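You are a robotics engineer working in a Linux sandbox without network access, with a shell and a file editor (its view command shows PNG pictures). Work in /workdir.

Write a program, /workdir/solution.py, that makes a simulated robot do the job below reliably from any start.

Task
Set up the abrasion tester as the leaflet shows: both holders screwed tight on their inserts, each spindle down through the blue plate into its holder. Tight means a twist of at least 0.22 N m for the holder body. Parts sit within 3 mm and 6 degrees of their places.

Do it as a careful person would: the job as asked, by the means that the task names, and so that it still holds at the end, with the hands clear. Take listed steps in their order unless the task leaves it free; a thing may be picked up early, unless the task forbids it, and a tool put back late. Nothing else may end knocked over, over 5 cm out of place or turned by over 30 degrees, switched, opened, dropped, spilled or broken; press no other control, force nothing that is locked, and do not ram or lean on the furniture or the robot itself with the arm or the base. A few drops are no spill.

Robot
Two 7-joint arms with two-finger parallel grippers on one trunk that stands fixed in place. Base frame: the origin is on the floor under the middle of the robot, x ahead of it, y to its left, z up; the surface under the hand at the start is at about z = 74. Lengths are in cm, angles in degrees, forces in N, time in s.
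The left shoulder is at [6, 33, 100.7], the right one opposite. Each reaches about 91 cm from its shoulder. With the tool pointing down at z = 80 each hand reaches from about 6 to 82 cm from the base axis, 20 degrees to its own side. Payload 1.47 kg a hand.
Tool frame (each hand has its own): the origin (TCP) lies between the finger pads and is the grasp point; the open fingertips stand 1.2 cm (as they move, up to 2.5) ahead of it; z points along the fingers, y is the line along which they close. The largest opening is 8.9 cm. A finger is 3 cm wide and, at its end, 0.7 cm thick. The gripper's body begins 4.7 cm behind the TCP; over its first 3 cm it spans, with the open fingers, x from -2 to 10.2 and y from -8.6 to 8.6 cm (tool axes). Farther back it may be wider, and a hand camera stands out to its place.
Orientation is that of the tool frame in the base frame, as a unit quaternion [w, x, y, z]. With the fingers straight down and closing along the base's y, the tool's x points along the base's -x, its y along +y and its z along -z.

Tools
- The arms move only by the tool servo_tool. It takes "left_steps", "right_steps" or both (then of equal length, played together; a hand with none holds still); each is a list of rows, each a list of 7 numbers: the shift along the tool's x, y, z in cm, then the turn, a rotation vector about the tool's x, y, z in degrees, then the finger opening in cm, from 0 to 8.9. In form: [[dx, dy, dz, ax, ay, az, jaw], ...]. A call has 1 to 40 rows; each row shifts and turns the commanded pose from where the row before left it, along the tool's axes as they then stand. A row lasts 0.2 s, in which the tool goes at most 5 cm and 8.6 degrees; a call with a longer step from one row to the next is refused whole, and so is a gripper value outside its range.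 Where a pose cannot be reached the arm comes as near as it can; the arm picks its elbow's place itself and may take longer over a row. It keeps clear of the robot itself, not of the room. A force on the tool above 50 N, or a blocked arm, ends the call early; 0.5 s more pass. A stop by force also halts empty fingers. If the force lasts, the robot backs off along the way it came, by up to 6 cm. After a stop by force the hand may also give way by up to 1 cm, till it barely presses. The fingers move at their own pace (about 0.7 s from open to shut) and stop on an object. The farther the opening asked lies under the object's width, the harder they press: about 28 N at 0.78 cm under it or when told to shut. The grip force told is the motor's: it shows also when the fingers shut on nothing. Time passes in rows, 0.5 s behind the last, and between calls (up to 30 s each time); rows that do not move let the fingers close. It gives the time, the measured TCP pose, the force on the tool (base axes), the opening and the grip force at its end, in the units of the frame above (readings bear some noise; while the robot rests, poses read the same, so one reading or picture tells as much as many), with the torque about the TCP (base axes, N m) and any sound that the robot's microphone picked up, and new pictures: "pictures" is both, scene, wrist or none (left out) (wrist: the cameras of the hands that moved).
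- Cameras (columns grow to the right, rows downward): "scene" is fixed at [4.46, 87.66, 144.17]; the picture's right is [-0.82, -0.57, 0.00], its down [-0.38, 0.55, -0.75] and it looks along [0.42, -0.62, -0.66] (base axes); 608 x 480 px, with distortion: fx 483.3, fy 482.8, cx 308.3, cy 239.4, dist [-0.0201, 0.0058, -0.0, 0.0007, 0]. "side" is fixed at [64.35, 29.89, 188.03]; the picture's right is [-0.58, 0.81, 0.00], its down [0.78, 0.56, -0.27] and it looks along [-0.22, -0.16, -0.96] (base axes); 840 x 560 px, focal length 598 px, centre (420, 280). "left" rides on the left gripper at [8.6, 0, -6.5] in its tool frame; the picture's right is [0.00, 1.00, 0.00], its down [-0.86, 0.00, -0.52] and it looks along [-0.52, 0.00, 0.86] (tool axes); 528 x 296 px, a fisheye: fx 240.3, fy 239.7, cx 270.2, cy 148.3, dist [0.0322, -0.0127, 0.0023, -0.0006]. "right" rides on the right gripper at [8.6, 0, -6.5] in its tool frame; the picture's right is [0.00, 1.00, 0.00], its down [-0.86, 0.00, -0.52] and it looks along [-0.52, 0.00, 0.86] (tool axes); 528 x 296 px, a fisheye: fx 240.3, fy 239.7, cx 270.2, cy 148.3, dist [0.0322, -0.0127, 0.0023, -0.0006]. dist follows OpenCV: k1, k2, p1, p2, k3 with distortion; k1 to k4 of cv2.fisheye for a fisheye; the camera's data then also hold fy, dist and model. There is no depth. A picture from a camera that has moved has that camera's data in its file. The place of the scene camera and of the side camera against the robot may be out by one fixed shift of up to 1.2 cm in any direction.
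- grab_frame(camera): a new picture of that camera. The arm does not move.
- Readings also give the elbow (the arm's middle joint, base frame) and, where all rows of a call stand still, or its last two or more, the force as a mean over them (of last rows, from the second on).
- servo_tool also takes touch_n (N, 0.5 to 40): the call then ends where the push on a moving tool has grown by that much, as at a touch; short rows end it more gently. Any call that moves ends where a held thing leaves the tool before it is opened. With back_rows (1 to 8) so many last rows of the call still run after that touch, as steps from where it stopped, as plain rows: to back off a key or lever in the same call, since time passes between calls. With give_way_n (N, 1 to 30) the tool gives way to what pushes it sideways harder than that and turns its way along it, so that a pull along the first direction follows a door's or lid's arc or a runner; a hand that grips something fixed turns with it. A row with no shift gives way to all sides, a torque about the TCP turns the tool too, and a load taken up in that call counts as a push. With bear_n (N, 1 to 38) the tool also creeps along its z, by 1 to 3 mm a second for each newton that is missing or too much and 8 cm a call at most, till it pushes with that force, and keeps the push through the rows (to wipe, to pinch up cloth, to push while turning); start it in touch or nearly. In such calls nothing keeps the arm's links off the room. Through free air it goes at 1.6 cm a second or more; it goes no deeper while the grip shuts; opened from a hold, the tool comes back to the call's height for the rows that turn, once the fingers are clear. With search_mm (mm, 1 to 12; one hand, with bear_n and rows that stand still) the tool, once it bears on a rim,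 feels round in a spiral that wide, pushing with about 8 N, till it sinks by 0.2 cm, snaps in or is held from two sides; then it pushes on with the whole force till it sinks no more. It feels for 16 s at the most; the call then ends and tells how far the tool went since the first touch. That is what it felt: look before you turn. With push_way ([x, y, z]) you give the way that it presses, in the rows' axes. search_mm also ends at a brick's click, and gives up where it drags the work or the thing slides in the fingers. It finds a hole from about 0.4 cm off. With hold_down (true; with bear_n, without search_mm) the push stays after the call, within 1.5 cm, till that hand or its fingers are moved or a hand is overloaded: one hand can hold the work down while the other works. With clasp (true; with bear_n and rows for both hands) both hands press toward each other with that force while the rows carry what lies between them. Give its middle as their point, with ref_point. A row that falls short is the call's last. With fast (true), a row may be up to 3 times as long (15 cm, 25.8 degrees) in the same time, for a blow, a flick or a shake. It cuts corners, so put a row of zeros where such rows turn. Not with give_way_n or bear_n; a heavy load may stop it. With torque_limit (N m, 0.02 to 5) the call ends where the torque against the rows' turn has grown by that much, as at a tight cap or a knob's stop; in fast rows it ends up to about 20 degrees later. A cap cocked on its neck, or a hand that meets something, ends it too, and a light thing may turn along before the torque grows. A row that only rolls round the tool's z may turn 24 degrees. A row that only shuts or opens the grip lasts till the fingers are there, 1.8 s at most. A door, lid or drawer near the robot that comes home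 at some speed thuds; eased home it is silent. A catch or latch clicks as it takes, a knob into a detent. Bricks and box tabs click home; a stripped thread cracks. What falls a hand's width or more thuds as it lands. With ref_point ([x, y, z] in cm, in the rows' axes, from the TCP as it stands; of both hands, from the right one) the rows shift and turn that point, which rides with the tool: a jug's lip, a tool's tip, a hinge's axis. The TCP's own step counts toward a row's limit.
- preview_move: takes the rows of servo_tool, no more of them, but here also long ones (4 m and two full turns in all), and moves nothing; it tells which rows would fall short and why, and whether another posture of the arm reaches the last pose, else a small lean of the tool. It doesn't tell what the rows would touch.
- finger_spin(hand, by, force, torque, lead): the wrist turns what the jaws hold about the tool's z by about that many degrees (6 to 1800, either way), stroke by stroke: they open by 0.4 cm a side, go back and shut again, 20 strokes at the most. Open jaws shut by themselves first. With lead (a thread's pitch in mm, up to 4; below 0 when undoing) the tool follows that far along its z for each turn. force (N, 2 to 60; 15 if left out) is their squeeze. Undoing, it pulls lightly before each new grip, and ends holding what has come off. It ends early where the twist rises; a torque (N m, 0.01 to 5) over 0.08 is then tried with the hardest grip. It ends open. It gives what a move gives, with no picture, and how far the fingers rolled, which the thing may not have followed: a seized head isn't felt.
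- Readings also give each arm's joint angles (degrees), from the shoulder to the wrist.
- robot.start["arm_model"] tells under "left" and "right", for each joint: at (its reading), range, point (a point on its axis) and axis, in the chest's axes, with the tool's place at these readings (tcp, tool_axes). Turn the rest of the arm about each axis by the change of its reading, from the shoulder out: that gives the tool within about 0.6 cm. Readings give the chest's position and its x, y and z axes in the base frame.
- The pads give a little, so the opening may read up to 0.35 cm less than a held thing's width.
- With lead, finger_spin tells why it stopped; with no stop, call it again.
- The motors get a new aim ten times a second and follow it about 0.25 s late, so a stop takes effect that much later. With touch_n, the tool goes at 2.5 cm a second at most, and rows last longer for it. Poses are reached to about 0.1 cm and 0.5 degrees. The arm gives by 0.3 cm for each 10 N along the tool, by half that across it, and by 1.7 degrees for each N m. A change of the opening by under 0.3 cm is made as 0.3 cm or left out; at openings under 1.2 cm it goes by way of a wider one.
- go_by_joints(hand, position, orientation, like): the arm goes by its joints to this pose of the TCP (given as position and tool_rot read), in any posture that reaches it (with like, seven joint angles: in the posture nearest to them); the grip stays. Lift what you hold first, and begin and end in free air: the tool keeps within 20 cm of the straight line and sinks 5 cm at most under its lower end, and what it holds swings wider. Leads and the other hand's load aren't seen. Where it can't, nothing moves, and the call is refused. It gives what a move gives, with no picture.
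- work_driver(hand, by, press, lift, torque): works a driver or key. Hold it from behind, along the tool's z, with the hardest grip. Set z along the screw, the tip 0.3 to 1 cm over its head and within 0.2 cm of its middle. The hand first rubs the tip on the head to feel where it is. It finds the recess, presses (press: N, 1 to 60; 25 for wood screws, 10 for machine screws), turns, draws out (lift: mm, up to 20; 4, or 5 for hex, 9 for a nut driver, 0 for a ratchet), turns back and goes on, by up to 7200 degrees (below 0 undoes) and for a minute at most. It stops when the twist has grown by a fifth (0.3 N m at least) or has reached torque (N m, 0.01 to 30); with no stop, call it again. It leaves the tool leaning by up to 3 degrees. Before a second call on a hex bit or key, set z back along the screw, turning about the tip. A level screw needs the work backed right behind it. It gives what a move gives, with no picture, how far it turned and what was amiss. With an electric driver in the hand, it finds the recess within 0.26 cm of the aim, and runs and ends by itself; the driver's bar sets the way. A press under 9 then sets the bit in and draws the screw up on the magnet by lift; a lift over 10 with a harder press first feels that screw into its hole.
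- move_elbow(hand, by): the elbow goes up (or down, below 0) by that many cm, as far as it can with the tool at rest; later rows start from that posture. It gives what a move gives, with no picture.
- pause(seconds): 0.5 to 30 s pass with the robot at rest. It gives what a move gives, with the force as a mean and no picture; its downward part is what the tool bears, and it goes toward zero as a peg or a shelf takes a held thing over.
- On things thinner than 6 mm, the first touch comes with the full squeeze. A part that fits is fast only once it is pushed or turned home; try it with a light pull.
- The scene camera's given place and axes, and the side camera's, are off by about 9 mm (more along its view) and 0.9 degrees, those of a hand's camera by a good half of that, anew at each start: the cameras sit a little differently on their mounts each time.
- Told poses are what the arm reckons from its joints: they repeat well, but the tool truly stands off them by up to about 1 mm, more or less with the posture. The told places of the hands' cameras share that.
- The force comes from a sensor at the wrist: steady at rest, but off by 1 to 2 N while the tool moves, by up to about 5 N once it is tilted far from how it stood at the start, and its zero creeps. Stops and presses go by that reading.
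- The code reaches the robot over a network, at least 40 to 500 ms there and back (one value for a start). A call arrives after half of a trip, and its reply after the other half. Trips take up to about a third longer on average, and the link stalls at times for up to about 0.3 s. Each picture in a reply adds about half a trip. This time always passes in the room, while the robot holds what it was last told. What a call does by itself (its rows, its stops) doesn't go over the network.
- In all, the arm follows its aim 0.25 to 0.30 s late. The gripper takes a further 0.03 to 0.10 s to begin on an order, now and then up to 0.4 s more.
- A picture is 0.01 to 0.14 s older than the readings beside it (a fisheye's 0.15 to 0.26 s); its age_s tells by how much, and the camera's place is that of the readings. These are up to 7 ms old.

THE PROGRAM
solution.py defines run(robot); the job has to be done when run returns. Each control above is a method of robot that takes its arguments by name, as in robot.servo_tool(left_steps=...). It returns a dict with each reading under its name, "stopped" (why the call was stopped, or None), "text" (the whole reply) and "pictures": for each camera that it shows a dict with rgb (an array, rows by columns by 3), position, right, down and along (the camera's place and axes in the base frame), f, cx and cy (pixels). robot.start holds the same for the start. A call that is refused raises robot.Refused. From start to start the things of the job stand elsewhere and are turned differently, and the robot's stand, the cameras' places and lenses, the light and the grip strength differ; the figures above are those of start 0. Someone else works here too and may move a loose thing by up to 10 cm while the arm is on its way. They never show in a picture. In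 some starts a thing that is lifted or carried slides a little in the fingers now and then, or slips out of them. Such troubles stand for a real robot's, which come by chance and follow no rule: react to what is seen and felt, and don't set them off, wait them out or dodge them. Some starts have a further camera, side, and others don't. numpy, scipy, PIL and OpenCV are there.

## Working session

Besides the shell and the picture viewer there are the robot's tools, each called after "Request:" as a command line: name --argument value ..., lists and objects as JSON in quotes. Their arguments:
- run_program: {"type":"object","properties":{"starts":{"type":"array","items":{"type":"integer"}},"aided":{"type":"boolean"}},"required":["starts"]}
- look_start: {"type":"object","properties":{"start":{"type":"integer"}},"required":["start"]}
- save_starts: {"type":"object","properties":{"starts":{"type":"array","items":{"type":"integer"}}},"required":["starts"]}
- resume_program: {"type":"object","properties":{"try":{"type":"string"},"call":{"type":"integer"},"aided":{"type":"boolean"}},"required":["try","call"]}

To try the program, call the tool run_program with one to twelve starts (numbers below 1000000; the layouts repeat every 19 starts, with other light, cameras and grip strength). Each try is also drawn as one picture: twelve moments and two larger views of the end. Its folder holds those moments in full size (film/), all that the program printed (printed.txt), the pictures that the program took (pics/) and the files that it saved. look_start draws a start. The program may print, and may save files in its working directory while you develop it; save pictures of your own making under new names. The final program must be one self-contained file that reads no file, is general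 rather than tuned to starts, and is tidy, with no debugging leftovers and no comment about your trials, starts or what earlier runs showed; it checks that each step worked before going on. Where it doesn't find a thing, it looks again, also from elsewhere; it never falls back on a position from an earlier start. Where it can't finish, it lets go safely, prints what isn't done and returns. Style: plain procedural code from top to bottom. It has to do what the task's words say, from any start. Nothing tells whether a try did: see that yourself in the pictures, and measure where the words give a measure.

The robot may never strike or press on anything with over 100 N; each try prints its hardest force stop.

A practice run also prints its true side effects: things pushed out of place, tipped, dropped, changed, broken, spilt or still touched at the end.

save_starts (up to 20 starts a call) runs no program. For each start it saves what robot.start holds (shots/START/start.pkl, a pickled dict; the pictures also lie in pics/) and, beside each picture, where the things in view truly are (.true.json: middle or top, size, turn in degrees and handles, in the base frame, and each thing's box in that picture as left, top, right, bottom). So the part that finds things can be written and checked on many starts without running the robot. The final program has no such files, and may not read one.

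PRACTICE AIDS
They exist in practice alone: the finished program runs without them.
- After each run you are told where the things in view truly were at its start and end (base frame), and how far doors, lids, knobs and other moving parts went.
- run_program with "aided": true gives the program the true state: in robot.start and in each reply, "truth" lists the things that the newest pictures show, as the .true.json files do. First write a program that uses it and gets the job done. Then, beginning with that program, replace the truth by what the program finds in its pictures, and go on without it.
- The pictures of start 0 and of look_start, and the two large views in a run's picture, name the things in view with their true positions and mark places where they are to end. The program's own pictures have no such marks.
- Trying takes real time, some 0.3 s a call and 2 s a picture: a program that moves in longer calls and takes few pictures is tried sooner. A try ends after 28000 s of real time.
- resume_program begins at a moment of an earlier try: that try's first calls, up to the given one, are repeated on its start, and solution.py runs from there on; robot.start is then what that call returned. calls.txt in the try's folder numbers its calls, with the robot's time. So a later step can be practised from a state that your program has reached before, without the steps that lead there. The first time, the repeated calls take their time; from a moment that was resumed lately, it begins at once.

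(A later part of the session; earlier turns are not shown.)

```bash
cd /workdir; cat motion.py
```

```text
import itertools

import cv2
import numpy as np
from scipy.ndimage import gaussian_filter1d, maximum_filter1d
from scipy.optimize import least_squares
from scipy.spatial.transform import Rotation

HANDS = ("left", "right")
BENCH = 74.0

# Per kind of part (cm): the width that is gripped, the height of the fingertips over the
# part's foot, how much wider the fingers open, and the part's radius and height.
PARTS = {
    "ring": dict(width=0.8, tips=0.2, spare=1.7, radius=6.0, height=1.4),
    "cup": dict(width=4.8, tips=0.2, spare=1.6, radius=2.4, height=1.4),
    "insert": dict(width=1.2, tips=0.75, spare=1.6, radius=1.9, height=1.9),
    "body": dict(width=2.1, tips=2.05, spare=1.6, radius=2.2, height=3.3),
    "ball": dict(width=1.9, tips=0.25, spare=1.4, radius=0.95, height=1.9),
    "plate": dict(width=1.6, tips=0.8, spare=1.8, radius=14.4, height=3.2),
    "spindle": dict(width=0.8, tips=6.7, spare=1.7, radius=1.0, height=9.6),
    "weight": dict(width=5.0, tips=0.3, spare=1.6, radius=2.5, height=2.7),
}

# The tester's base in its own frame: origin on the bench under its middle, x along its
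# length, y toward the three pins.
DISCS = [(7.8, -2.0), (-7.8, -2.0)]
BALL_CUPS = [(11.2, 5.7), (-11.2, 5.7), (0.0, -4.0)]
PINS = [(5.5, 6.0), (-5.5, 6.0), (0.0, 4.7)]
CRANKS = [(x + 0.7, y) for x, y in PINS]
BUSHINGS = [(7.8, -2.9), (-7.8, -2.9)]

# The leaflet's steps: the part, the thing that it goes on, its places in that thing's frame, and
# three heights over the bench: of its foot in place, of the first thing that the foot can meet
# on the way down, and of a ledge that the fingertips cannot pass.
STEPS = [
    ("ring", "base", DISCS, 3.4, 5.5, 4.8),
    ("cup", "base", DISCS, 4.8, 4.8, 0),
    ("insert", "cup", [(0, 0)], 5.1, 6.2, 6.35),
    ("body", "cup", [(0, 0)], 5.9, 7.0, 0),
    ("ball", "base", BALL_CUPS, 7.65, 8.4, 8.45),
    ("plate", "base", [(0, 0.9)], 9.6, 10.8, 0),
    ("spindle", "plate", BUSHINGS, 7.7, 12.2, 0),
    ("weight", "plate", BUSHINGS, 13.85, 17.3, 0),
]

COUNTS = dict(leaflet=1, stand=1, plate=1, ring=2, weight=2, cup=2, body=2, insert=2, ball=3)
SOCKETS = (4.0, 8.6)
STAND_TOP = 0.6
RING_WALL = 5.6
PARKED_JOINTS = [-51, -20, 0, 120, 0, 80, 0]
HANDLE_LENGTH = 5.2
GRIP_GIVE = 1.0
SWEEP_SHIFTS = (0, 6, -6)
TOLERANCES = dict(cup=0.22, body=0.7)
SHOULDER = 1.95
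THREAD_TRAVEL = 0.35
TIGHT = 0.27

state = {}


class Trouble(Exception):
    """A step went wrong in a way that may be tried again."""


class Askew(Trouble):
    """A part was set down beside its place, and where it sits is known."""


class GiveUp(Exception):
    """The job cannot be finished."""


# ---------------------------------------------------------------- arms

def command(name, **arguments):
    try:
        state["reply"] = getattr(state["robot"], name)(**arguments)
    except state["robot"].Refused as refusal:
        raise Trouble(f"the robot refused a move ({refusal})")
    return state["reply"]


def reading(hand, name):
    return np.array(state["reply"][f"{hand}_{name}"], float)


def tool_pose(hand):
    w, x, y, z = reading(hand, "tool_rot")
    return reading(hand, "position"), Rotation.from_quat([x, y, z, w])


def wrap(angle):
    return (angle + 180) % 360 - 180


def about_z(angle):
    return Rotation.from_euler("z", angle, degrees=True)


def attitude(yaw, lean=0.0):
    """Fingers down, the camera on the side given by yaw, the fingers leaning toward that side."""
    return Rotation.from_euler("ZYX", [yaw, -lean, 180], degrees=True)


def yaw_and_lean(hand):
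    x, y, z = tool_pose(hand)[1].as_matrix().T
    return np.degrees(np.arctan2(y[0], -y[1])), np.degrees(np.arctan2(x[2], -z[2]))


def shoulder(hand):
    return np.array(state["robot"].start["arm_model"][hand]["point"][0]) + state["robot"].start["chest position"]


def bearing(hand, position):
    """Direction from the shoulder; the wrist is in the middle of its range at this yaw."""
    away = position - shoulder(hand)
    return np.degrees(np.arctan2(away[1], away[0]))


def stretch(hand, position, rotation):
    """Distance from the shoulder to the wrist joint; the straight arm measures 64.9."""
    axis = rotation.apply([0, 0, 1])
    back = shoulder(hand) - (position - 24.7 * axis)
    return np.hypot(back @ axis, np.linalg.norm(np.cross(back, axis)) - 7.6)


def fingertip(gap):
    """How far the fingertips stand ahead of the TCP at this opening."""
    return np.sqrt(5.5 ** 2 - (gap / 2 - 0.9) ** 2) - 3.0


def play(hand, rows, **options):
    """Sends rows (without their finger opening) in as many calls as it takes."""
    rows = [[*map(float, row), state["jaw"][hand]] for row in rows]
    for first in range(0, len(rows), 40):
        reply = command("servo_tool", **{hand + "_steps": rows[first:first + 40]}, **options)
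        if reply["stopped"]:
            break
    return reply["stopped"]


def still(count):
    return [[0] * 6] * count


def set_jaw(hand, opening):
    state["jaw"][hand] = float(np.clip(opening, 0, 8.9))
    play(hand, still(4))


def path_to(hand, position, yaw, lean, pace):
    """Poses from here to there; the wrist turns the way that stays inside its range."""
    here, (yaw_now, lean_now) = reading(hand, "position"), yaw_and_lean(hand)
    wrist = reading(hand, "joint angles")[6] * (1 if hand == "left" else -1) + bearing(hand, here)
    yaw_now = wrist + wrap(yaw_now - wrist)
    yaw = bearing(hand, position) + wrap(yaw - bearing(hand, position))
    count = int(max(np.linalg.norm(position - here) / pace, np.hypot(yaw - yaw_now, lean - lean_now) / 7.5)) + 1
    return [(here + t * (position - here), attitude(yaw_now + t * (yaw - yaw_now), lean_now + t * (lean - lean_now)))
            for t in np.arange(1, count + 1) / count]


def holds(hand, width):
    return abs(reading(hand, "finger_gap") - width) < 0.35 and reading(hand, "grasp_force") > 5


def follow(hand, poses, touch=None):
    """Takes the hand through these poses; with touch, tells whether it met something."""
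    rows = [[*r0.inv().apply(p1 - p0), *(r0.inv() * r1).as_rotvec(degrees=True)]
            for (p0, r0), (p1, r1) in zip([tool_pose(hand)] + poses, poses)]
    stopped = play(hand, rows + still(1), **({"touch_n": touch} if touch else {}))
    thing, position = state["held"][hand], reading(hand, "position")
    if thing and not holds(hand, thing["grip"]["width"]):
        state["held"][hand] = None
        thing["at"] = np.r_[position[:2], BENCH]
        raise Trouble(f"the {thing['kind']} slipped out")
    if stopped and touch:
        return True
    if stopped or np.linalg.norm(position - poses[-1][0]) > 1.0:
        raise Trouble(f"the {hand} arm did not get to {poses[-1][0].round()}")
    return False


def move(hand, position, yaw=None, lean=None, pace=4.0, touch=None):
    """Moves in a straight line, by pace (cm) a row."""
    if yaw is None:
        yaw, lean = yaw_and_lean(hand)
    return follow(hand, path_to(hand, np.array(position, float), yaw, lean, pace), touch)


def rise(hand, by, pace=2.0):
    move(hand, reading(hand, "position") + [0, 0, by], pace=pace)


def settle(hand, position, yaw, lean, pace=4.0):
    """Moves, then takes out what the arm's own error has left."""
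    for _ in range(4):
        here, rotation = tool_pose(hand)
        if np.linalg.norm(here - position) < 0.06 and (rotation.inv() * attitude(yaw, lean)).magnitude() < 0.006:
            break
        move(hand, position, yaw, lean, pace)


def nudge(hand, shift, tilt=(0, 0, 0), spin=0.0, count=1, **options):
    """Shifts and tilts the commanded pose (base axes) and rolls the tool, keeping any push."""
    into_tool = tool_pose(hand)[1].inv()
    row = np.r_[into_tool.apply(shift), into_tool.apply(tilt)[:2], spin] / count
    return play(hand, [row] * count + still(3), **options)


# ---------------------------------------------------------------- keeping clear

def placed_at(thing, points):
    """Points of a thing's own frame in the robot's frame."""
    return about_z(thing["yaw"]).apply(np.array(points, float)) + thing["at"]


def block(thing, x, y, half_x, half_y, radius, height):
    """An upright obstacle with a rounded rectangle as its plan."""
    return [*placed_at(thing, [x, y, height]), thing["yaw"], half_x, half_y, radius]


def blocks_of(thing):
    kind = thing["kind"]
    if kind == "base":
        return ([block(thing, 0, 0, 15.8, 9.3, 0, 3.4)] + [block(thing, x, y, 0, 0, 5.2, 4.8) for x, y in DISCS]
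                + [block(thing, x, y, 0, 0, 1.3, 8.4) for x, y in BALL_CUPS]
                + [block(thing, x, y, 0, 0, 1.5, 9.1) for x, y in CRANKS]
                + [block(thing, x, y, 0, 0, 0.6, 10.8) for x, y in PINS])
    if kind == "stand":
        return [block(thing, 0, 0, 11.2, 2.8, 0, STAND_TOP)] + [block(thing, x, 0, 0, 0, 1.3, 3.6) for x in SOCKETS]
    if kind == "leaflet":
        return [block(thing, 8 + k, 0, 9 - k, 22, 0, 3.6 * (k + 1)) for k in range(8)]
    if kind == "plate":
        return ([block(thing, 0, 0, 12.8, 6.6, 0, 0.5), block(thing, 0, 0, 2.6, 0.8, 0, 3.2)]
                + [block(thing, x, -2.9, 0, 0, 1.2, 2.6) for x in (-7.8, 7.8)])
    if kind == "spindle":
        return [block(thing, 0, 0, 0, 0, 1.0, 6.2), block(thing, 0, 0, 0, 0, 0.45, 9.6)]
    return [block(thing, 0, 0, 0, 0, PARTS[kind]["radius"], PARTS[kind]["height"])]


def obstacles(without=None):
    found = [b for thing in state["things"] if thing is not without for b in blocks_of(thing)]
    return np.array(found + [[*shoulder(hand)[:2], 135, 0, 0, 0, 9] for hand in HANDS])


def grid(xs, ys, zs):
    return np.array(list(itertools.product(xs, ys, zs)), float)


def finger_points(gap, side):
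    sections = [(0, 1.5, 0.7), (0.9, 1.5, 0.7), (1.7, 1.5, 1.4), (3, 1.5, 1.4), (4, 2, 3.3), (5.5, 2, 3.6), (7, 2, 4.2)]
    return np.vstack([grid(np.linspace(-wide, wide, 5), side * (gap / 2 + np.linspace(0, thick, 3)), [fingertip(gap) - back])
                      for back, wide, thick in sections])


def gripper_points(gap):
    """Points on the fingers, the housing and the camera, in the tool frame."""
    around = np.radians(np.arange(0, 360, 15))
    housing = [np.c_[5.2 * np.cos(around), 6.2 * np.sin(around), np.full(24, z)] for z in (-7.5, -10, -14, -20)]
    camera = grid(np.linspace(3, 10.4, 6), np.linspace(-2.2, 2.2, 4), (-4.7, -8, -11))
    return np.vstack([finger_points(gap, 1), finger_points(gap, -1), *housing, camera])


def load_points(thing):
    """The rim of a held part's foot, in the tool frame."""
    around = np.radians(np.arange(0, 360, 10))
    rim = PARTS[thing["kind"]]["radius"] * np.c_[np.cos(around), np.sin(around), 0 * around]
    return thing["grip"]["in_tool"] + attitude(0, thing["grip"]["lean"]).inv().apply(np.vstack([rim, rim / 2]))


def distances_in_plan(points, blocks):
    offset = points[:, None, :2] - blocks[:, :2]
    cos, sin = np.cos(np.radians(blocks[:, 3])), np.sin(np.radians(blocks[:, 3]))
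    along = np.maximum(abs(offset[..., 0] * cos + offset[..., 1] * sin) - blocks[:, 4], 0)
    across = np.maximum(abs(offset[..., 1] * cos - offset[..., 0] * sin) - blocks[:, 5], 0)
    return np.hypot(along, across) - blocks[:, 6]


def clearances(points, blocks):
    """Least distance of the points from each block."""
    return np.maximum(distances_in_plan(points, blocks), points[:, 2:] - blocks[:, 2]).min(0)


def clear_height(hand, position, rotation):
    """The least height of the TCP at which the hand and its load pass over everything at that place."""
    thing = state["held"][hand]
    points = gripper_points(state["jaw"][hand])
    points = rotation.apply(np.vstack([points, load_points(thing)]) if thing else points) + [*position[:2], 0]
    blocks = obstacles(without=thing)[:-len(HANDS)]
    return np.max(blocks[:, 2] - points[:, 2:] + 1.8, where=distances_in_plan(points, blocks) < 1.8, initial=BENCH)


def upright(start, height, rotation):
    """Poses straight up or down from a place, and a short rest at the end."""
    count = int(abs(height - start[2]) / 2) + 1
    return [(np.r_[start[:2], z], rotation) for z in [*np.linspace(start[2], height, count + 1)[1:], height]]


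def travel(hand, position, yaw, lean, pace=4.0):
    """Goes up, across and down, clear of all things; a load is carried no higher than it has to be."""
    here, rotation = tool_pose(hand)
    path = [(here, rotation)] + path_to(hand, np.r_[position[:2], here[2]], yaw, lean, pace)
    lowest = here[2] if state["held"][hand] else max(here[2], position[2])
    heights = np.array([max(lowest, clear_height(hand, *pose)) for pose in path])
    heights[-1] = max(heights[-1], position[2])
    heights = maximum_filter1d(heights, 3)
    heights = np.minimum(np.maximum.accumulate(heights), np.maximum.accumulate(heights[::-1])[::-1])
    heights = np.max(heights - 2.5 * abs(np.arange(len(path))[:, None] - np.arange(len(path))), axis=1)
    across = [(np.r_[p[:2], height], r) for (p, r), height in zip(path[1:], heights[1:])]
    follow(hand, upright(here, heights[0], rotation) + across + across[-1:])
    if abs(reading(hand, "joint angles")[2]) > 25:
        command("move_elbow", hand=hand, by=30)
    if abs(reading(hand, "position")[2] - position[2]) > 0.5:
        move(hand, position, yaw, lean, pace=2.0)


def elbow_astray(hand):
    return abs(reading(hand, "joint angles")[2]) > 50


def park(hand):
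    """Takes the hand to its own side of the bench, out of the other arm's way, with the elbow up."""
    spot = shoulder(hand) + [24, 30 if hand == "left" else -30, 2]
    if np.linalg.norm(reading(hand, "position") - spot) > 3:
        travel(hand, spot, bearing(hand, spot), 0)
    if abs(reading(hand, "joint angles")[2]) > 20:
        x, y, z, w = attitude(bearing(hand, spot)).as_quat().tolist()
        command("go_by_joints", hand=hand, position=spot.tolist(), orientation=[w, x, y, z], like=PARKED_JOINTS)


def take_turn(hand):
    park(HANDS[1 - HANDS.index(hand)])
    if elbow_astray(hand):
        park(hand)


# ---------------------------------------------------------------- choosing grips

def foot_in_tool(kind, width, lean, side):
    """Where the middle of the part's foot lies in the tool frame when it is gripped."""
    from_corner = 1.5 if lean == 0 or kind in ("plate", "spindle") else 1.0
    over_foot = PARTS[kind]["tips"] + from_corner * np.sin(np.radians(lean))
    on_edge = np.array([from_corner - 1.5, side * RING_WALL, fingertip(width)])
    return on_edge + attitude(0, lean).inv().apply([0, 0, -over_foot])


def pose_cost(hand, foot, yaw, lean, in_tool, points, blocks):
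    """How awkward it is to hold a part with its foot at this place; infinite if it cannot be done."""
    rotation = attitude(yaw, lean)
    position = foot - rotation.apply(in_tool)
    reach = [stretch(hand, position + [0, 0, up], rotation) for up in (0, 14)]
    turn = abs(wrap(yaw - bearing(hand, position)))
    if max(reach) > 63.5 or min(reach) < 17 or turn > 150:
        return np.inf
    points = rotation.apply(points) + position
    gaps = clearances(points, blocks[blocks[:, 2] > points[:, 2].min()])
    if gaps.min() < 0.2:
        return np.inf
    failed = sum(3 / (1 + (wrap(yaw - tried) / 40) ** 2) for arm, place, tried in state["misses"]
                 if arm == hand and np.linalg.norm(place - foot) < 3)
    return (3 * np.sum(np.maximum(1.5 - gaps, 0) ** 2) + 0.4 * max(max(reach) - 59, 0)
            + 0.2 * max(28 - min(reach), 0) + (turn / 150) ** 4 + turn / 600 + failed)


def ways_to_hold(thing):
    """The width between the fingers, the side on which a ring lies, and the yaws that will do."""
    around = np.arange(0, 360, 10)
    if thing["kind"] == "plate":
        return [(PARTS["plate"]["width"], 0, thing["yaw"] + np.array([0, 180])), (HANDLE_LENGTH, 0, thing["yaw"] + np.array([90, 270]))]
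    return [(PARTS[thing["kind"]]["width"], side, around) for side in ((1, -1) if thing["kind"] == "ring" else (0,))]


def best_grip(thing, goal):
    """The hand, lean and yaws with which the thing is best taken from where it is to the goal."""
    kind = thing["kind"]
    blocks = obstacles(without=thing)
    at_goal = blocks[np.hypot(*(blocks[:, :2] - goal["at"][:2]).T) > 1]
    at_start = blocks[np.hypot(*(blocks[:, :2] - thing["at"][:2]).T) > 1]
    best = dict(cost=np.inf)
    for lean, hand, (width, side, yaws) in itertools.product((0, 12, 20, 28, 36), HANDS, ways_to_hold(thing)):
        handicap = (lean / 10) ** 1.5 + 5 * (width == HANDLE_LENGTH)
        if handicap > best["cost"]:
            continue
        in_tool = foot_in_tool(kind, width, lean, side)
        points = np.vstack([gripper_points(width + extra) for extra in (0, PARTS[kind]["spare"])])
        later = yaws + goal["yaw"] - thing["yaw"] if kind == "plate" else yaws
        taking = np.array([pose_cost(hand, thing["at"], yaw, lean, in_tool, points, at_start) for yaw in yaws])
        if np.isinf(taking.min()):
            continue
        leaving = np.array([pose_cost(hand, release_point(kind, goal), yaw, lean, in_tool, points, at_goal) for yaw in later])
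        first, second = [np.argmin(taking + leaving)] * 2 if kind == "plate" else (taking.argmin(), leaving.argmin())
        cost = handicap + taking[first] + leaving[second]
        if cost < best["cost"]:
            best = dict(cost=cost, hand=hand, lean=lean, width=width, in_tool=in_tool, take_yaw=yaws[first], leave_yaw=later[second])
    return best


def release_point(kind, goal):
    """Where the part's foot is when the fingers let go: in its place, or as deep as the ledge lets them."""
    return np.r_[goal["at"][:2], max(goal["at"][2], goal["ledge"] - PARTS[kind]["tips"])]
```

```bash
cd /workdir; cat vision.py survey.py
```

```text
# ---------------------------------------------------------------- cameras

def camera_of(view, correction=None):
    """Place and axes of a hand camera, corrected for how it sits on its mount."""
    correction = state["correction"][view["hand"]] if correction is None else correction
    axes = np.array([view["right"], view["down"], view["along"]])
    return view["position"] + correction[:3] @ axes, Rotation.from_rotvec(correction[3:], degrees=True).as_matrix() @ axes


def project(view, points, correction=None):
    place, axes = camera_of(view, correction)
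    x, y, z = np.moveaxis((points - place) @ axes.T, -1, 0)
    aside = np.hypot(x, y) + 1e-9
    angle = np.minimum(np.arctan2(aside, z), 1.5)
    scale = angle * np.polyval([*view["dist"][::-1], 1], angle ** 2) / aside
    return np.stack([view["cx"] + view["f"] * scale * x, view["cy"] + view["fy"] * scale * y], -1)


def sample(image, pixels):
    flat = pixels.reshape(-1, pixels.shape[-2], 2).astype(np.float32)
    return cv2.remap(image, flat, None, cv2.INTER_LINEAR).reshape(pixels.shape[:-1] + image.shape[2:])


def look(hand):
    view = {key: np.array(value) if isinstance(value, list) else value
            for key, value in state["robot"].grab_frame(camera=hand)["pictures"][hand].items()}
    view.update(hand=hand, tool=tool_pose(hand), gap=float(reading(hand, "finger_gap")))
    view["clear"] = clear_pixels(view)
    if hand in state["bench tint"]:
        view["colours"] = colours(view)
    return view


def clear_pixels(view):
    """1 where the picture shows the room, 0 on the fingers and outside the lens's circle."""
    height, width = view["rgb"].shape[:2]
    clear = np.zeros((height, width), np.float32)
    cv2.circle(clear, (round(view["cx"]), round(view["cy"])), round(1.03 * view["f"]), 1, -1)
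    position, rotation = view["tool"]
    for side in (1, -1):
        sections = project(view, rotation.apply(finger_points(view["gap"], side)) + position).reshape(-1, 15, 2)
        for pair in zip(sections, sections[1:]):
            cv2.fillConvexPoly(clear, cv2.convexHull(np.vstack(pair).round().astype(np.int32)), 0)
    margin = 7 if state["correction"][view["hand"]].any() else 41
    return cv2.erode(clear, np.ones((margin, margin)))


def behind(view, thing):
    """The view without the pixels that this round part covers."""
    part = PARTS[thing["kind"]]
    rims = np.stack([circle(part["radius"] + 0.15, z)[:, 0] for z in (0, part["height"])], 1) + thing["at"]
    pixels = project(view, rims).round().astype(np.int32)
    clear = view["clear"].copy()
    for piece in zip(pixels, np.roll(pixels, 1, 0)) if thing["kind"] == "ring" else [pixels]:
        hull = cv2.convexHull(np.vstack(piece))
        cv2.polylines(cv2.fillConvexPoly(clear, hull, 0), [hull], True, 0, 5)
    return dict(view, clear=clear)


def ramp(value, zero, one):
    return np.clip((value - zero) / (one - zero), 0, 1)


def tints(view):
    """Red and blue against green, and brightness, as logarithms."""
    red, green, blue = cv2.split(np.log(cv2.GaussianBlur(view["rgb"].astype(np.float32), (0, 0), 0.7) + 8))
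    return np.dstack([red - green, blue - green, green])


def bench_tint(views):
    pixels = np.vstack([tints(view).reshape(-1, 3) for view in views])
    pixels = pixels[(pixels[:, 1] < 0.25) & (pixels[:, 2] > 4.2)]
    return np.median(pixels[pixels[:, 0] < np.percentile(pixels[:, 0], 20) + 0.1], axis=0)


def colours(view):
    """How much each pixel is of each colour, judged against the bench's teal in the same camera."""
    warm, blue, light = cv2.split(tints(view) - state["bench tint"][view["hand"]])
    teal = ramp(np.hypot(warm, blue), 0.24, 0.08)
    grey = ramp(warm, 0.08, 0.24) * ramp(warm, 0.7, 0.55) * ramp(abs(blue), 0.42, 0.3)
    dark = grey * ramp(light, -0.3, -0.55)
    shiny = (1 - teal) * ramp(light, -0.55, -0.3)
    detail = abs(cv2.GaussianBlur(light, (0, 0), 0.7) - cv2.GaussianBlur(light, (0, 0), 2.5))
    maps = dict(teal=teal, other=1 - teal, grey=grey, dark=dark, shiny=shiny, dull=1 - shiny,
                white=grey * ramp(light, -0.3, 0), cloth=grey * ramp(blue, -0.12, -0.2),
                red=ramp(warm, 0.6, 0.95) * ramp(blue, -0.45, -0.25), brass=ramp(blue, -0.25, -0.5),
                blue=ramp(blue, 0.2, 0.4) * ramp(warm, 0.3, 0.15),
                busy=ramp(cv2.GaussianBlur(detail, (0, 0), 1.5), 0.012, 0.05))
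    return {name: (255 * share).astype(np.uint8) for name, share in maps.items()}


# ---------------------------------------------------------------- finding things by their colours

def patch(colour, height, outer, inner=0.0, x=0.0, y=0.0, half_x=0.0, half_y=0.0):
    """A level area of one colour: all points between two distances from a rectangle."""
    return colour, height, outer, inner, x, y, half_x, half_y


LOOKS = {
    "base": [patch("white", 3.4, 0.1, half_x=15, half_y=8.5), patch("teal", 0, 3.5, 1.5, half_x=15.8, half_y=9.3)]
    + [patch("cloth", 4.8, 4.5, x=x, y=y) for x, y in DISCS] + [patch("red", 9.0, 1.5, x=x, y=y) for x, y in CRANKS],
    "leaflet": [patch("white", 1.5, 0.1, x=1.8, half_x=1.2, half_y=20.5), patch("teal", 0, 0.1, x=-1.5, half_x=1.2, half_y=21)]
    + [patch("white", 1.5, 1, x=1.8, y=y) for y in (-20, 20)] + [patch("teal", 0, 1, x=1, y=y) for y in (-22.3, 22.3)],
    "stand": [patch("dark", 0.6, 0.1, half_x=10.8, half_y=2.4), patch("teal", 0, 1.5, 0.4, half_x=11.2, half_y=2.8)]
    + [patch("busy", 9, 0.8, x=x) for x in SOCKETS],
    "plate": [patch("blue", 0.4, 0.1, y=0.8, half_x=9.8, half_y=5.4), patch("teal", 0, 0.5, y=7.6, half_x=12)]
    + [patch("brass", 2.2, 1.1, x=x, y=-2.9) for x in (-7.8, 7.8)] + [patch("blue", 0.4, 1.3, x=x, y=5) for x in (-11.3, 11.3)],
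    "ring": [patch("other", 1.2, 6.0, 5.3), patch("teal", 0, 4.4), patch("teal", 0, 7.5, 6.8)],
    "spindle": [patch("other", 6.2, 0.9, 0.5)],
    "weight": [patch("red", 2.7, 2.4, 1.9), patch("red", 2.7, 1.9, 0.8), patch("teal", 0, 4.6, 3.8)],
    "cup": [patch("red", 0.5, 1.5), patch("grey", 1.4, 2.4, 2.1)],
    "body": [patch("brass", 1.2, 2.1, 1.2), patch("brass", 3.0, 1.0), patch("teal", 0, 4, 3.2)],
    "insert": [patch("white", 0.4, 1.8), patch("teal", 0, 3.0, 2.3)],
    "ball": [patch("shiny", 1.2, 0.5), patch("shiny", 1.2, 0.8), patch("teal", 0, 6, 3)]
    + [patch("dull", 1.2, 0.4, x=x, y=y) for x in (-1.15, 1.15) for y in (-1.15, 1.15)],
}


def seen_from_above(views, ground, height, names):
    """Maps of these colours at one height; steep and near views count most."""
    totals, weights = dict.fromkeys(names, 0), 1e-4
    points = ground + [0, 0, height]
    for view in views:
        pixels = project(view, points)
        away = camera_of(view)[0] - points
        distance = np.sqrt(np.einsum("...i,...i", away, away))
        weight = sample(view["clear"], pixels) * np.maximum(away[..., 2] / distance, 0) ** 5 * (30 / distance) ** 2
        totals = {name: total + weight * sample(view["colours"][name], pixels) for name, total in totals.items()}
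        weights = weights + weight
    return {name: (total / weights / 255).astype(np.float32) for name, total in totals.items()}


def match(views, looks, centre, half_size, step, yaws=(0,)):
    """How well each place around the centre has these looks, and at which yaw."""
    margin = max(outer + np.hypot(abs(x) + hx, abs(y) + hy) for _, _, outer, _, x, y, hx, hy in looks)
    border, *halves = [round(half / step) for half in (margin, *np.add(half_size, margin))]
    ground = grid(*[step * np.arange(-n, n + 1) for n in halves], [0]).reshape(2 * halves[0] + 1, -1, 3) + centre
    window = grid(*[step * np.arange(-border, border + 1)] * 2, [0])
    maps = {height: seen_from_above(views, ground, height, {look[0] for look in looks if look[1] == height})
            for height in {look[1] for look in looks}}
    scores = np.ones((len(yaws), *ground.shape[:2]), np.float32)
    for score, yaw in zip(scores, yaws):
        own = about_z(-yaw).apply(window)[:, :2]
        for colour, height, outer, inner, x, y, half_x, half_y in looks:
            distance = np.linalg.norm(np.maximum(abs(own - [x, y]) - [half_x, half_y], 0), axis=1)
            kernel = ramp(distance - outer, step / 2, -step / 2) * (ramp(distance - inner, -step / 2, step / 2) if inner else 1)
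            kernel = (kernel / kernel.sum()).reshape(2 * border + 1, -1)
            score *= np.maximum(cv2.filter2D(maps[height][colour], -1, kernel), 0.01) ** (1 / len(looks))
    inside = (slice(border, -border),) * 2
    return ground[inside].reshape(-1, 3), scores.max(0)[inside].ravel(), np.array(yaws, float)[scores.argmax(0)[inside]].ravel()


def resemblance(view, thing):
    """How well the picture has the thing's own colours where it is believed to be (0 to 1)."""
    looks = [look for look in LOOKS[thing["kind"]] if look[0] not in ("teal", "dull")]
    return match([view], looks, thing["at"], (0, 0), 0.15, [thing["yaw"]])[1][0]


def find_on_bench(views, kind, count, known, least=0.7, centre=(60, 17), half_size=(44, 68)):
    """The best places for that kind of thing that lie clear of the things already known."""
    step, yaws = (0.6, np.arange(0, 360, 3)) if kind in ("base", "leaflet", "stand", "plate") else (0.25, [0])
    places, scores, yaws = match(views, LOOKS[kind], [*centre, BENCH], half_size, step, yaws)
    taken = [b for thing in known for b in blocks_of(thing)[thing["kind"] == "stand":]]
    found = []
    while len(found) < count and scores.max() > least:
        best = scores.argmax()
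        thing = dict(kind=kind, at=places[best].copy(), yaw=yaws[best], score=scores[best])
        scores[np.linalg.norm(places - places[best], axis=1) < 1.6 * PARTS.get(kind, PARTS["ring"])["radius"]] = 0
        if not taken or clearances(places[best][None], np.array(taken)).min() > 0.6:
            found.append(thing)
    for thing, stand in itertools.product(found, [t for t in known if t["kind"] == "stand"]):
        if clearances(thing["at"][None], np.array(blocks_of(stand))).min() <= 0:
            thing["at"][2] += STAND_TOP
    return found


# ---------------------------------------------------------------- measuring things by their edges

# The rims of the round parts: radius, height, and whether only the side toward the eye shows.
RIMS = {
    "ring": [(5.98, 1.42, False), (5.28, 1.37, False)],
    "cup": [(2.0, 1.31, False), (2.35, 1.4, False), (2.38, 0.13, True)],
    "insert": [(0.61, 1.82, False), (1.88, 0.55, False)],
    "body": [(1.09, 3.3, False), (0.57, 3.13, False), (2.14, 1.91, False), (1.94, 0.12, True)],
    "spindle": [(0.38, 9.55, False), (0.99, 6.2, False), (0.96, 5.28, True)],
    "weight": [(2.49, 2.72, False), (0.44, 2.62, False), (2.49, 0.12, True)],
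}
PLATE_OUTLINE = [(12.8, 6.6), (12.8, 3.6), (10, -5), (1.8, -6.6), (-1.8, -6.6), (-10, -5), (-12.8, 3.6), (-12.8, 6.6)]


def circle(radius, height, x=0.0, y=0.0, middle=0.0, span=360.0):
    """Points along an arc, each with a second point a little farther on."""
    count = int(np.clip(radius * 20, 12, 72) * span / 360) + 1
    angles = np.radians(middle + span * ((np.arange(count) + 0.5) / count - 0.5))[:, None] + [0, 0.01]
    return np.stack([x + radius * np.cos(angles), y + radius * np.sin(angles), np.full_like(angles, height)], -1)


def line(start, end, count):
    steps = (np.arange(count)[:, None, None] + [[0.5], [0.51]]) / count
    return np.array(start) + steps * np.subtract(end, start)


def outline(corners, height):
    return np.vstack([line([*a, height], [*b, height], int(np.linalg.norm(np.subtract(a, b))) + 2)
                      for a, b in zip(corners, corners[1:] + corners[:1])])


def drum(eye, radius, bottom, top, x=0.0, y=0.0):
    """The outline of an upright cylinder: the far half of its top and the near half of its bottom."""
    toward = np.degrees(np.arctan2(eye[1] - y, eye[0] - x))
    return np.vstack([circle(radius, top, x, y, toward + 180, 170), circle(radius, bottom, x, y, toward, 170)])


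def slot(x, y, way):
    along, across = about_z(way).apply([[1.12, 0, 0], [0, 0.615, 0]])
    middle = np.array([x, y, 0.44])
    return np.vstack([line(middle - along + side * across, middle + along + side * across, 5) for side in (1, -1)]
                     + [circle(0.615, 0.44, *(middle + side * along)[:2], way + 90 - 90 * side, 180) for side in (1, -1)])


def edges_of(kind, eye):
    """The edges that a thing shows to an eye, both in the thing's own frame."""
    if kind == "base":
        sides = [line([-14, y, 3.17], [14, y, 3.17], 24) for y in (-9.3, 9.3) if eye[1] / y < 0.8]
        ends = [line([x, -8, 3.17], [x, 8, 3.17], 14) for x in (-15.8, 15.8) if eye[0] / x < 0.9]
        return np.vstack(sides + ends + [circle(4.95, 4.8, x, y) for x, y in DISCS]
                         + [drum(eye, 1.27, 7.3, 8.4, x, y) for x, y in BALL_CUPS]
                         + [drum(eye, 1.47, 8.3, 9.15, x, y) for x, y in CRANKS]
                         + [circle(0.3, 3.5, x, y) for x in (-14.8, 14.8) for y in (-8.3, 8.3)])
    if kind == "plate":
        return np.vstack([outline(PLATE_OUTLINE, 0.44), slot(5.5, 5.05, 0), slot(-5.5, 5.05, 0), slot(0, 3.82, 90)]
                         + [circle(1.18, 2.57, x, -2.9) for x in (-7.8, 7.8)])
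    if kind == "stand":
        return outline([(11.2, 2.8), (11.2, -2.8), (-11.2, -2.8), (-11.2, 2.8)], STAND_TOP)
    if kind == "ball":
        # What stands out on the polished ball is the mirrored horizon.
        middle = np.array([0, 0, 0.95])
        normals = circle(2, 0) / 2 + (eye - middle) / np.linalg.norm(eye - middle)
        return middle + 0.95 * normals / np.linalg.norm(normals, axis=-1, keepdims=True)
    toward, away = np.degrees(np.arctan2(eye[1], eye[0])), np.hypot(*eye[:2])
    return np.vstack([circle(radius, height, middle=toward, span=2 * np.degrees(np.arccos(radius / away)) - 10 if near else 360)
                      for radius, height, near in RIMS[kind] if not near or away > 1.3 * radius])


def edges_in(view, thing):
    return edges_of(thing["kind"], about_z(-thing["yaw"]).apply(camera_of(view)[0] - thing["at"]))


def pixels_and_normals(view, edges, correction=None):
    pixels = project(view, edges, correction)
    along = pixels[..., 1, :] - pixels[..., 0, :]
    along /= np.linalg.norm(along, axis=-1, keepdims=True) + 1e-9
    return pixels[..., 0, :], along[..., ::-1] * [-1, 1]


def nearest_edges(view, edges, reach, correction):
    """For each point of the model, the strongest step in colour across it within reach (pixels)."""
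    pixels, normals = pixels_and_normals(view, edges, correction)
    across = np.arange(-reach - 2, reach + 2.01, 0.25)
    lanes = pixels[:, None] + across[:, None] * normals[:, None]
    profile = sum(sample(view["rgb"].astype(np.float32), lanes + k * normals[:, None, ::-1] * [1, -1]) for k in (-1, 0, 1)) / 3
    steps = 4 * np.linalg.norm(gaussian_filter1d(profile, 2.5, axis=1, order=1), axis=2)
    peaks = steps * (steps >= np.maximum(np.roll(steps, 1, 1), np.roll(steps, -1, 1)))
    best = 8 + np.argmax((peaks * np.exp(-0.5 * (across / reach) ** 2))[:, 8:-8], axis=1)
    before, peak, after = (steps[np.arange(len(best)), best + k] for k in (-1, 0, 1))
    found = (peaks[np.arange(len(best)), best] > 4) & (sample(view["clear"], pixels) > 0.9)
    offsets = across[best] + 0.125 * (before - after) / np.minimum(before - 2 * peak + after, -1e-6)
    return pixels + offsets[:, None] * normals, normals, found


def fit_edges(views, model, start, spread, reaches):
    """Adjusts the values until model(values, view), edges and a camera correction, lies on the pictures' edges.

    Returns the values and the share of the visible edge points that lie within a pixel of an edge."""
    values = np.array(start, float)
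    for reach in reaches:
        targets = [nearest_edges(view, edges, reach, correction) for view in views for edges, correction in [model(values, view)]]

        def misses(trial):
            return np.concatenate([np.sum((project(view, edges[:, 0], correction) - pixels) * normals, axis=1)[found]
                                   for view, (pixels, normals, found) in zip(views, targets)
                                   for edges, correction in [model(trial, view)]] + [0.3 * (trial - start) / spread])

        result = least_squares(misses, values, loss="cauchy", f_scale=max(0.5, reach / 4), max_nfev=12)
        values = result.x
    visible = sum(np.sum(sample(view["clear"], project(view, edges[:, 0], correction)) > 0.9)
                  for view in views for edges, correction in [model(values, view)])
    return values, np.sum(abs(result.fun[:-len(values)]) < 1) / max(visible, 20)


def edge_strength(view, edges):
    """How clearly the picture shows these edges (0 to 1), for any number of trial poses."""
    smooth = cv2.GaussianBlur(view["rgb"].astype(np.float32), (0, 0), 0.9)
    pixels, normals = pixels_and_normals(view, edges)
    steps = np.linalg.norm(sample(smooth, pixels + normals) - sample(smooth, pixels - normals), axis=-1)
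    clear = sample(view["clear"], pixels)
    return np.sum(clear * steps / (steps + 25), -1) / (clear.sum(-1) + 3)


def measure(view, thing, free, span=0.6):
    """Fits the thing's pose to a picture; free lists which of x, y, z, tilt x, tilt y, yaw may change.

    Returns the thing as it is seen, with its tilt and the share of its edges that were found."""
    shape = edges_in(view, thing)

    def posed(values):
        change = np.zeros(6)
        change[free] = values
        rotation = Rotation.from_rotvec(change[3:], degrees=True) * about_z(thing["yaw"])
        return change, shape @ rotation.as_matrix().T + thing["at"] + change[:3]

    steps = np.arange(-round(span / 0.05), round(span / 0.05) + 1) * 0.05
    shifts = grid(*[steps if axis in free and (axis < 2 or len(free) == 1) else [0] for axis in range(3)])
    strength = edge_strength(view, posed(0)[1] + shifts[:, None, None])
    start = np.r_[shifts[np.argmax(strength - 0.05 * np.linalg.norm(shifts, axis=1))], 0, 0, 0][free]
    spread = np.array([0.3, 0.3, 0.3, 3, 3, 3])[free]
    reaches = (3, 2) if max(free) < 3 else (8, 5, 3, 2)
    values, share = fit_edges([view], lambda trial, _: (posed(trial)[1], None), start, spread, reaches)
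    change = posed(values)[0]
    return dict(kind=thing["kind"], at=thing["at"] + change[:3], yaw=thing["yaw"] + change[5], tilt=change[3:5], share=share)


def calibrate(views, base):
    """Finds the base's exact place together with how each camera sits on its mount."""
    shapes = {id(view): edges_in(view, base) for view in views}

    def model(values, view):
        edges = shapes[id(view)] @ about_z(values[2]).as_matrix().T + [*values[:2], BENCH]
        return edges, values[3:9] if view["hand"] == "left" else values[9:]

    start = np.r_[base["at"][:2], base["yaw"], state["correction"]["left"], state["correction"]["right"]]
    values, share = fit_edges(views, model, start, 1.0, (16, 12, 8, 5, 4, 3))
    base.update(at=np.r_[values[:2], BENCH], yaw=values[2])
    state["correction"] = dict(left=values[3:9], right=values[9:])
    return share


# ---------------------------------------------------------------- surveying the bench

def camera_over(hand, point, yaw, lean, distance):
    """The TCP's place when the camera looks at the point from that far."""
    picture = state["robot"].start["pictures"][hand]
    w, x, y, z = state["robot"].start[hand + "_tool_rot"]
    into_tool = Rotation.from_quat([x, y, z, w]).inv()
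    seen = np.array(picture["position"]) + distance * np.array(picture["along"]) - state["robot"].start[hand + "_position"]
    return point - attitude(yaw, lean).apply(into_tool.apply(seen))


def view_of(hand, point, turn, lean, distance):
    """A picture of that point, from as near to the wanted pose as the arm comes."""
    yaw = bearing(hand, point) + turn
    position = camera_over(hand, point, yaw, lean, distance)
    position[2] = max(position[2], BENCH + 16)
    outward = about_z(bearing(hand, point)).apply([1, 0, 0])
    while stretch(hand, position, attitude(yaw, lean)) > 61:
        position -= outward
    while stretch(hand, position, attitude(yaw, lean)) < 22:
        position += outward
    position[2] = max(position[2], clear_height(hand, position, attitude(yaw, lean)))
    try:
        travel(hand, position, yaw, lean)
    except Trouble:
        play(hand, still(2))
    return look(hand)


def sweep(shift=0.0):
    """Pictures of the whole bench from straight above."""
    views = []
    for hand, spots in (("right", [(40, -28), (72, -28), (70, 2), (40, 2)]), ("left", [(40, 28), (72, 28), (70, 60), (40, 60)])):
        take_turn(hand)
        state["jaw"][hand] = 8.9
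        for x, y in spots:
            point = np.array([x - shift, y + shift, BENCH])
            views.append(view_of(hand, point, -bearing(hand, point), 31, 40))
        if hand not in state["bench tint"]:
            state["bench tint"][hand] = bench_tint(views[-4:])
    for view in views:
        view["colours"] = colours(view)
    return views


def views_of_base(hand, base):
    take_turn(hand)
    poses = (0, 31, 24), (0, 0, 24), (75, 10, 24), (140, 0, 30), (140, -12, 25), (-75, 10, 24), (-140, 0, 24)
    return [view_of(hand, placed_at(base, [0, 0, 6]), *pose) for pose in poses]


def things_of(kind):
    return [thing for thing in state["things"] if thing["kind"] == kind]


def take_stock(views):
    """Lists all that stands on the bench; returns the kinds of which something is missing."""
    known = [t for t in state["things"] if t["kind"] in ("base", "spindle") or t.get("set")]
    missing = []
    for kind, count in COUNTS.items():
        count -= sum(t["kind"] == kind for t in known)
        found = find_on_bench(views, kind, count, known) if count else []
        known += found
        missing += [kind] * (count - len(found))
    state["things"] = known
    return missing


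def survey():
    """Finds the base, calibrates both hand cameras on it, and finds everything else."""
    views = []
    for shift in SWEEP_SHIFTS:
        views += sweep(shift)
        state["things"] = find_on_bench(views, "base", 1, [], 0.45)
        if state["things"]:
            base = state["things"][0]
            for kind in ("leaflet", "stand"):
                state["things"] += find_on_bench(views, kind, 1, state["things"])
            if calibrate(views + views_of_base("left", base) + views_of_base("right", base), base) > 0.6:
                break
    else:
        raise GiveUp("the tester's base was not found")
    for view in views:
        view["clear"] = clear_pixels(view)
    for shift in SWEEP_SHIFTS[1:]:
        if not take_stock(views):
            break
        views += sweep(shift)
    else:
        take_stock(views)
    state["things"] += [dict(kind="spindle", at=placed_at(stand, [x, 0, STAND_TOP]), yaw=0.0)
                        for stand in things_of("stand") for x in SOCKETS]


def find_again(hand, thing):
    """Looks for a thing that is not where it was: nearby first, then all over the bench."""
    others = [t for t in state["things"] if t is not thing]
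    state["jaw"][hand] = 8.9
    views = [view_of(hand, thing["at"], turn, 20, 32) for turn in (40, -40)]
    found = find_on_bench(views, thing["kind"], 1, others, centre=thing["at"][:2], half_size=(14, 14))
    for shift in SWEEP_SHIFTS:
        if found:
            break
        views += sweep(shift)
        found = find_on_bench(views, thing["kind"], 1, others)
    if not found:
        raise GiveUp(f"a {thing['kind']} is nowhere to be seen")
    thing.update(found[0])
```

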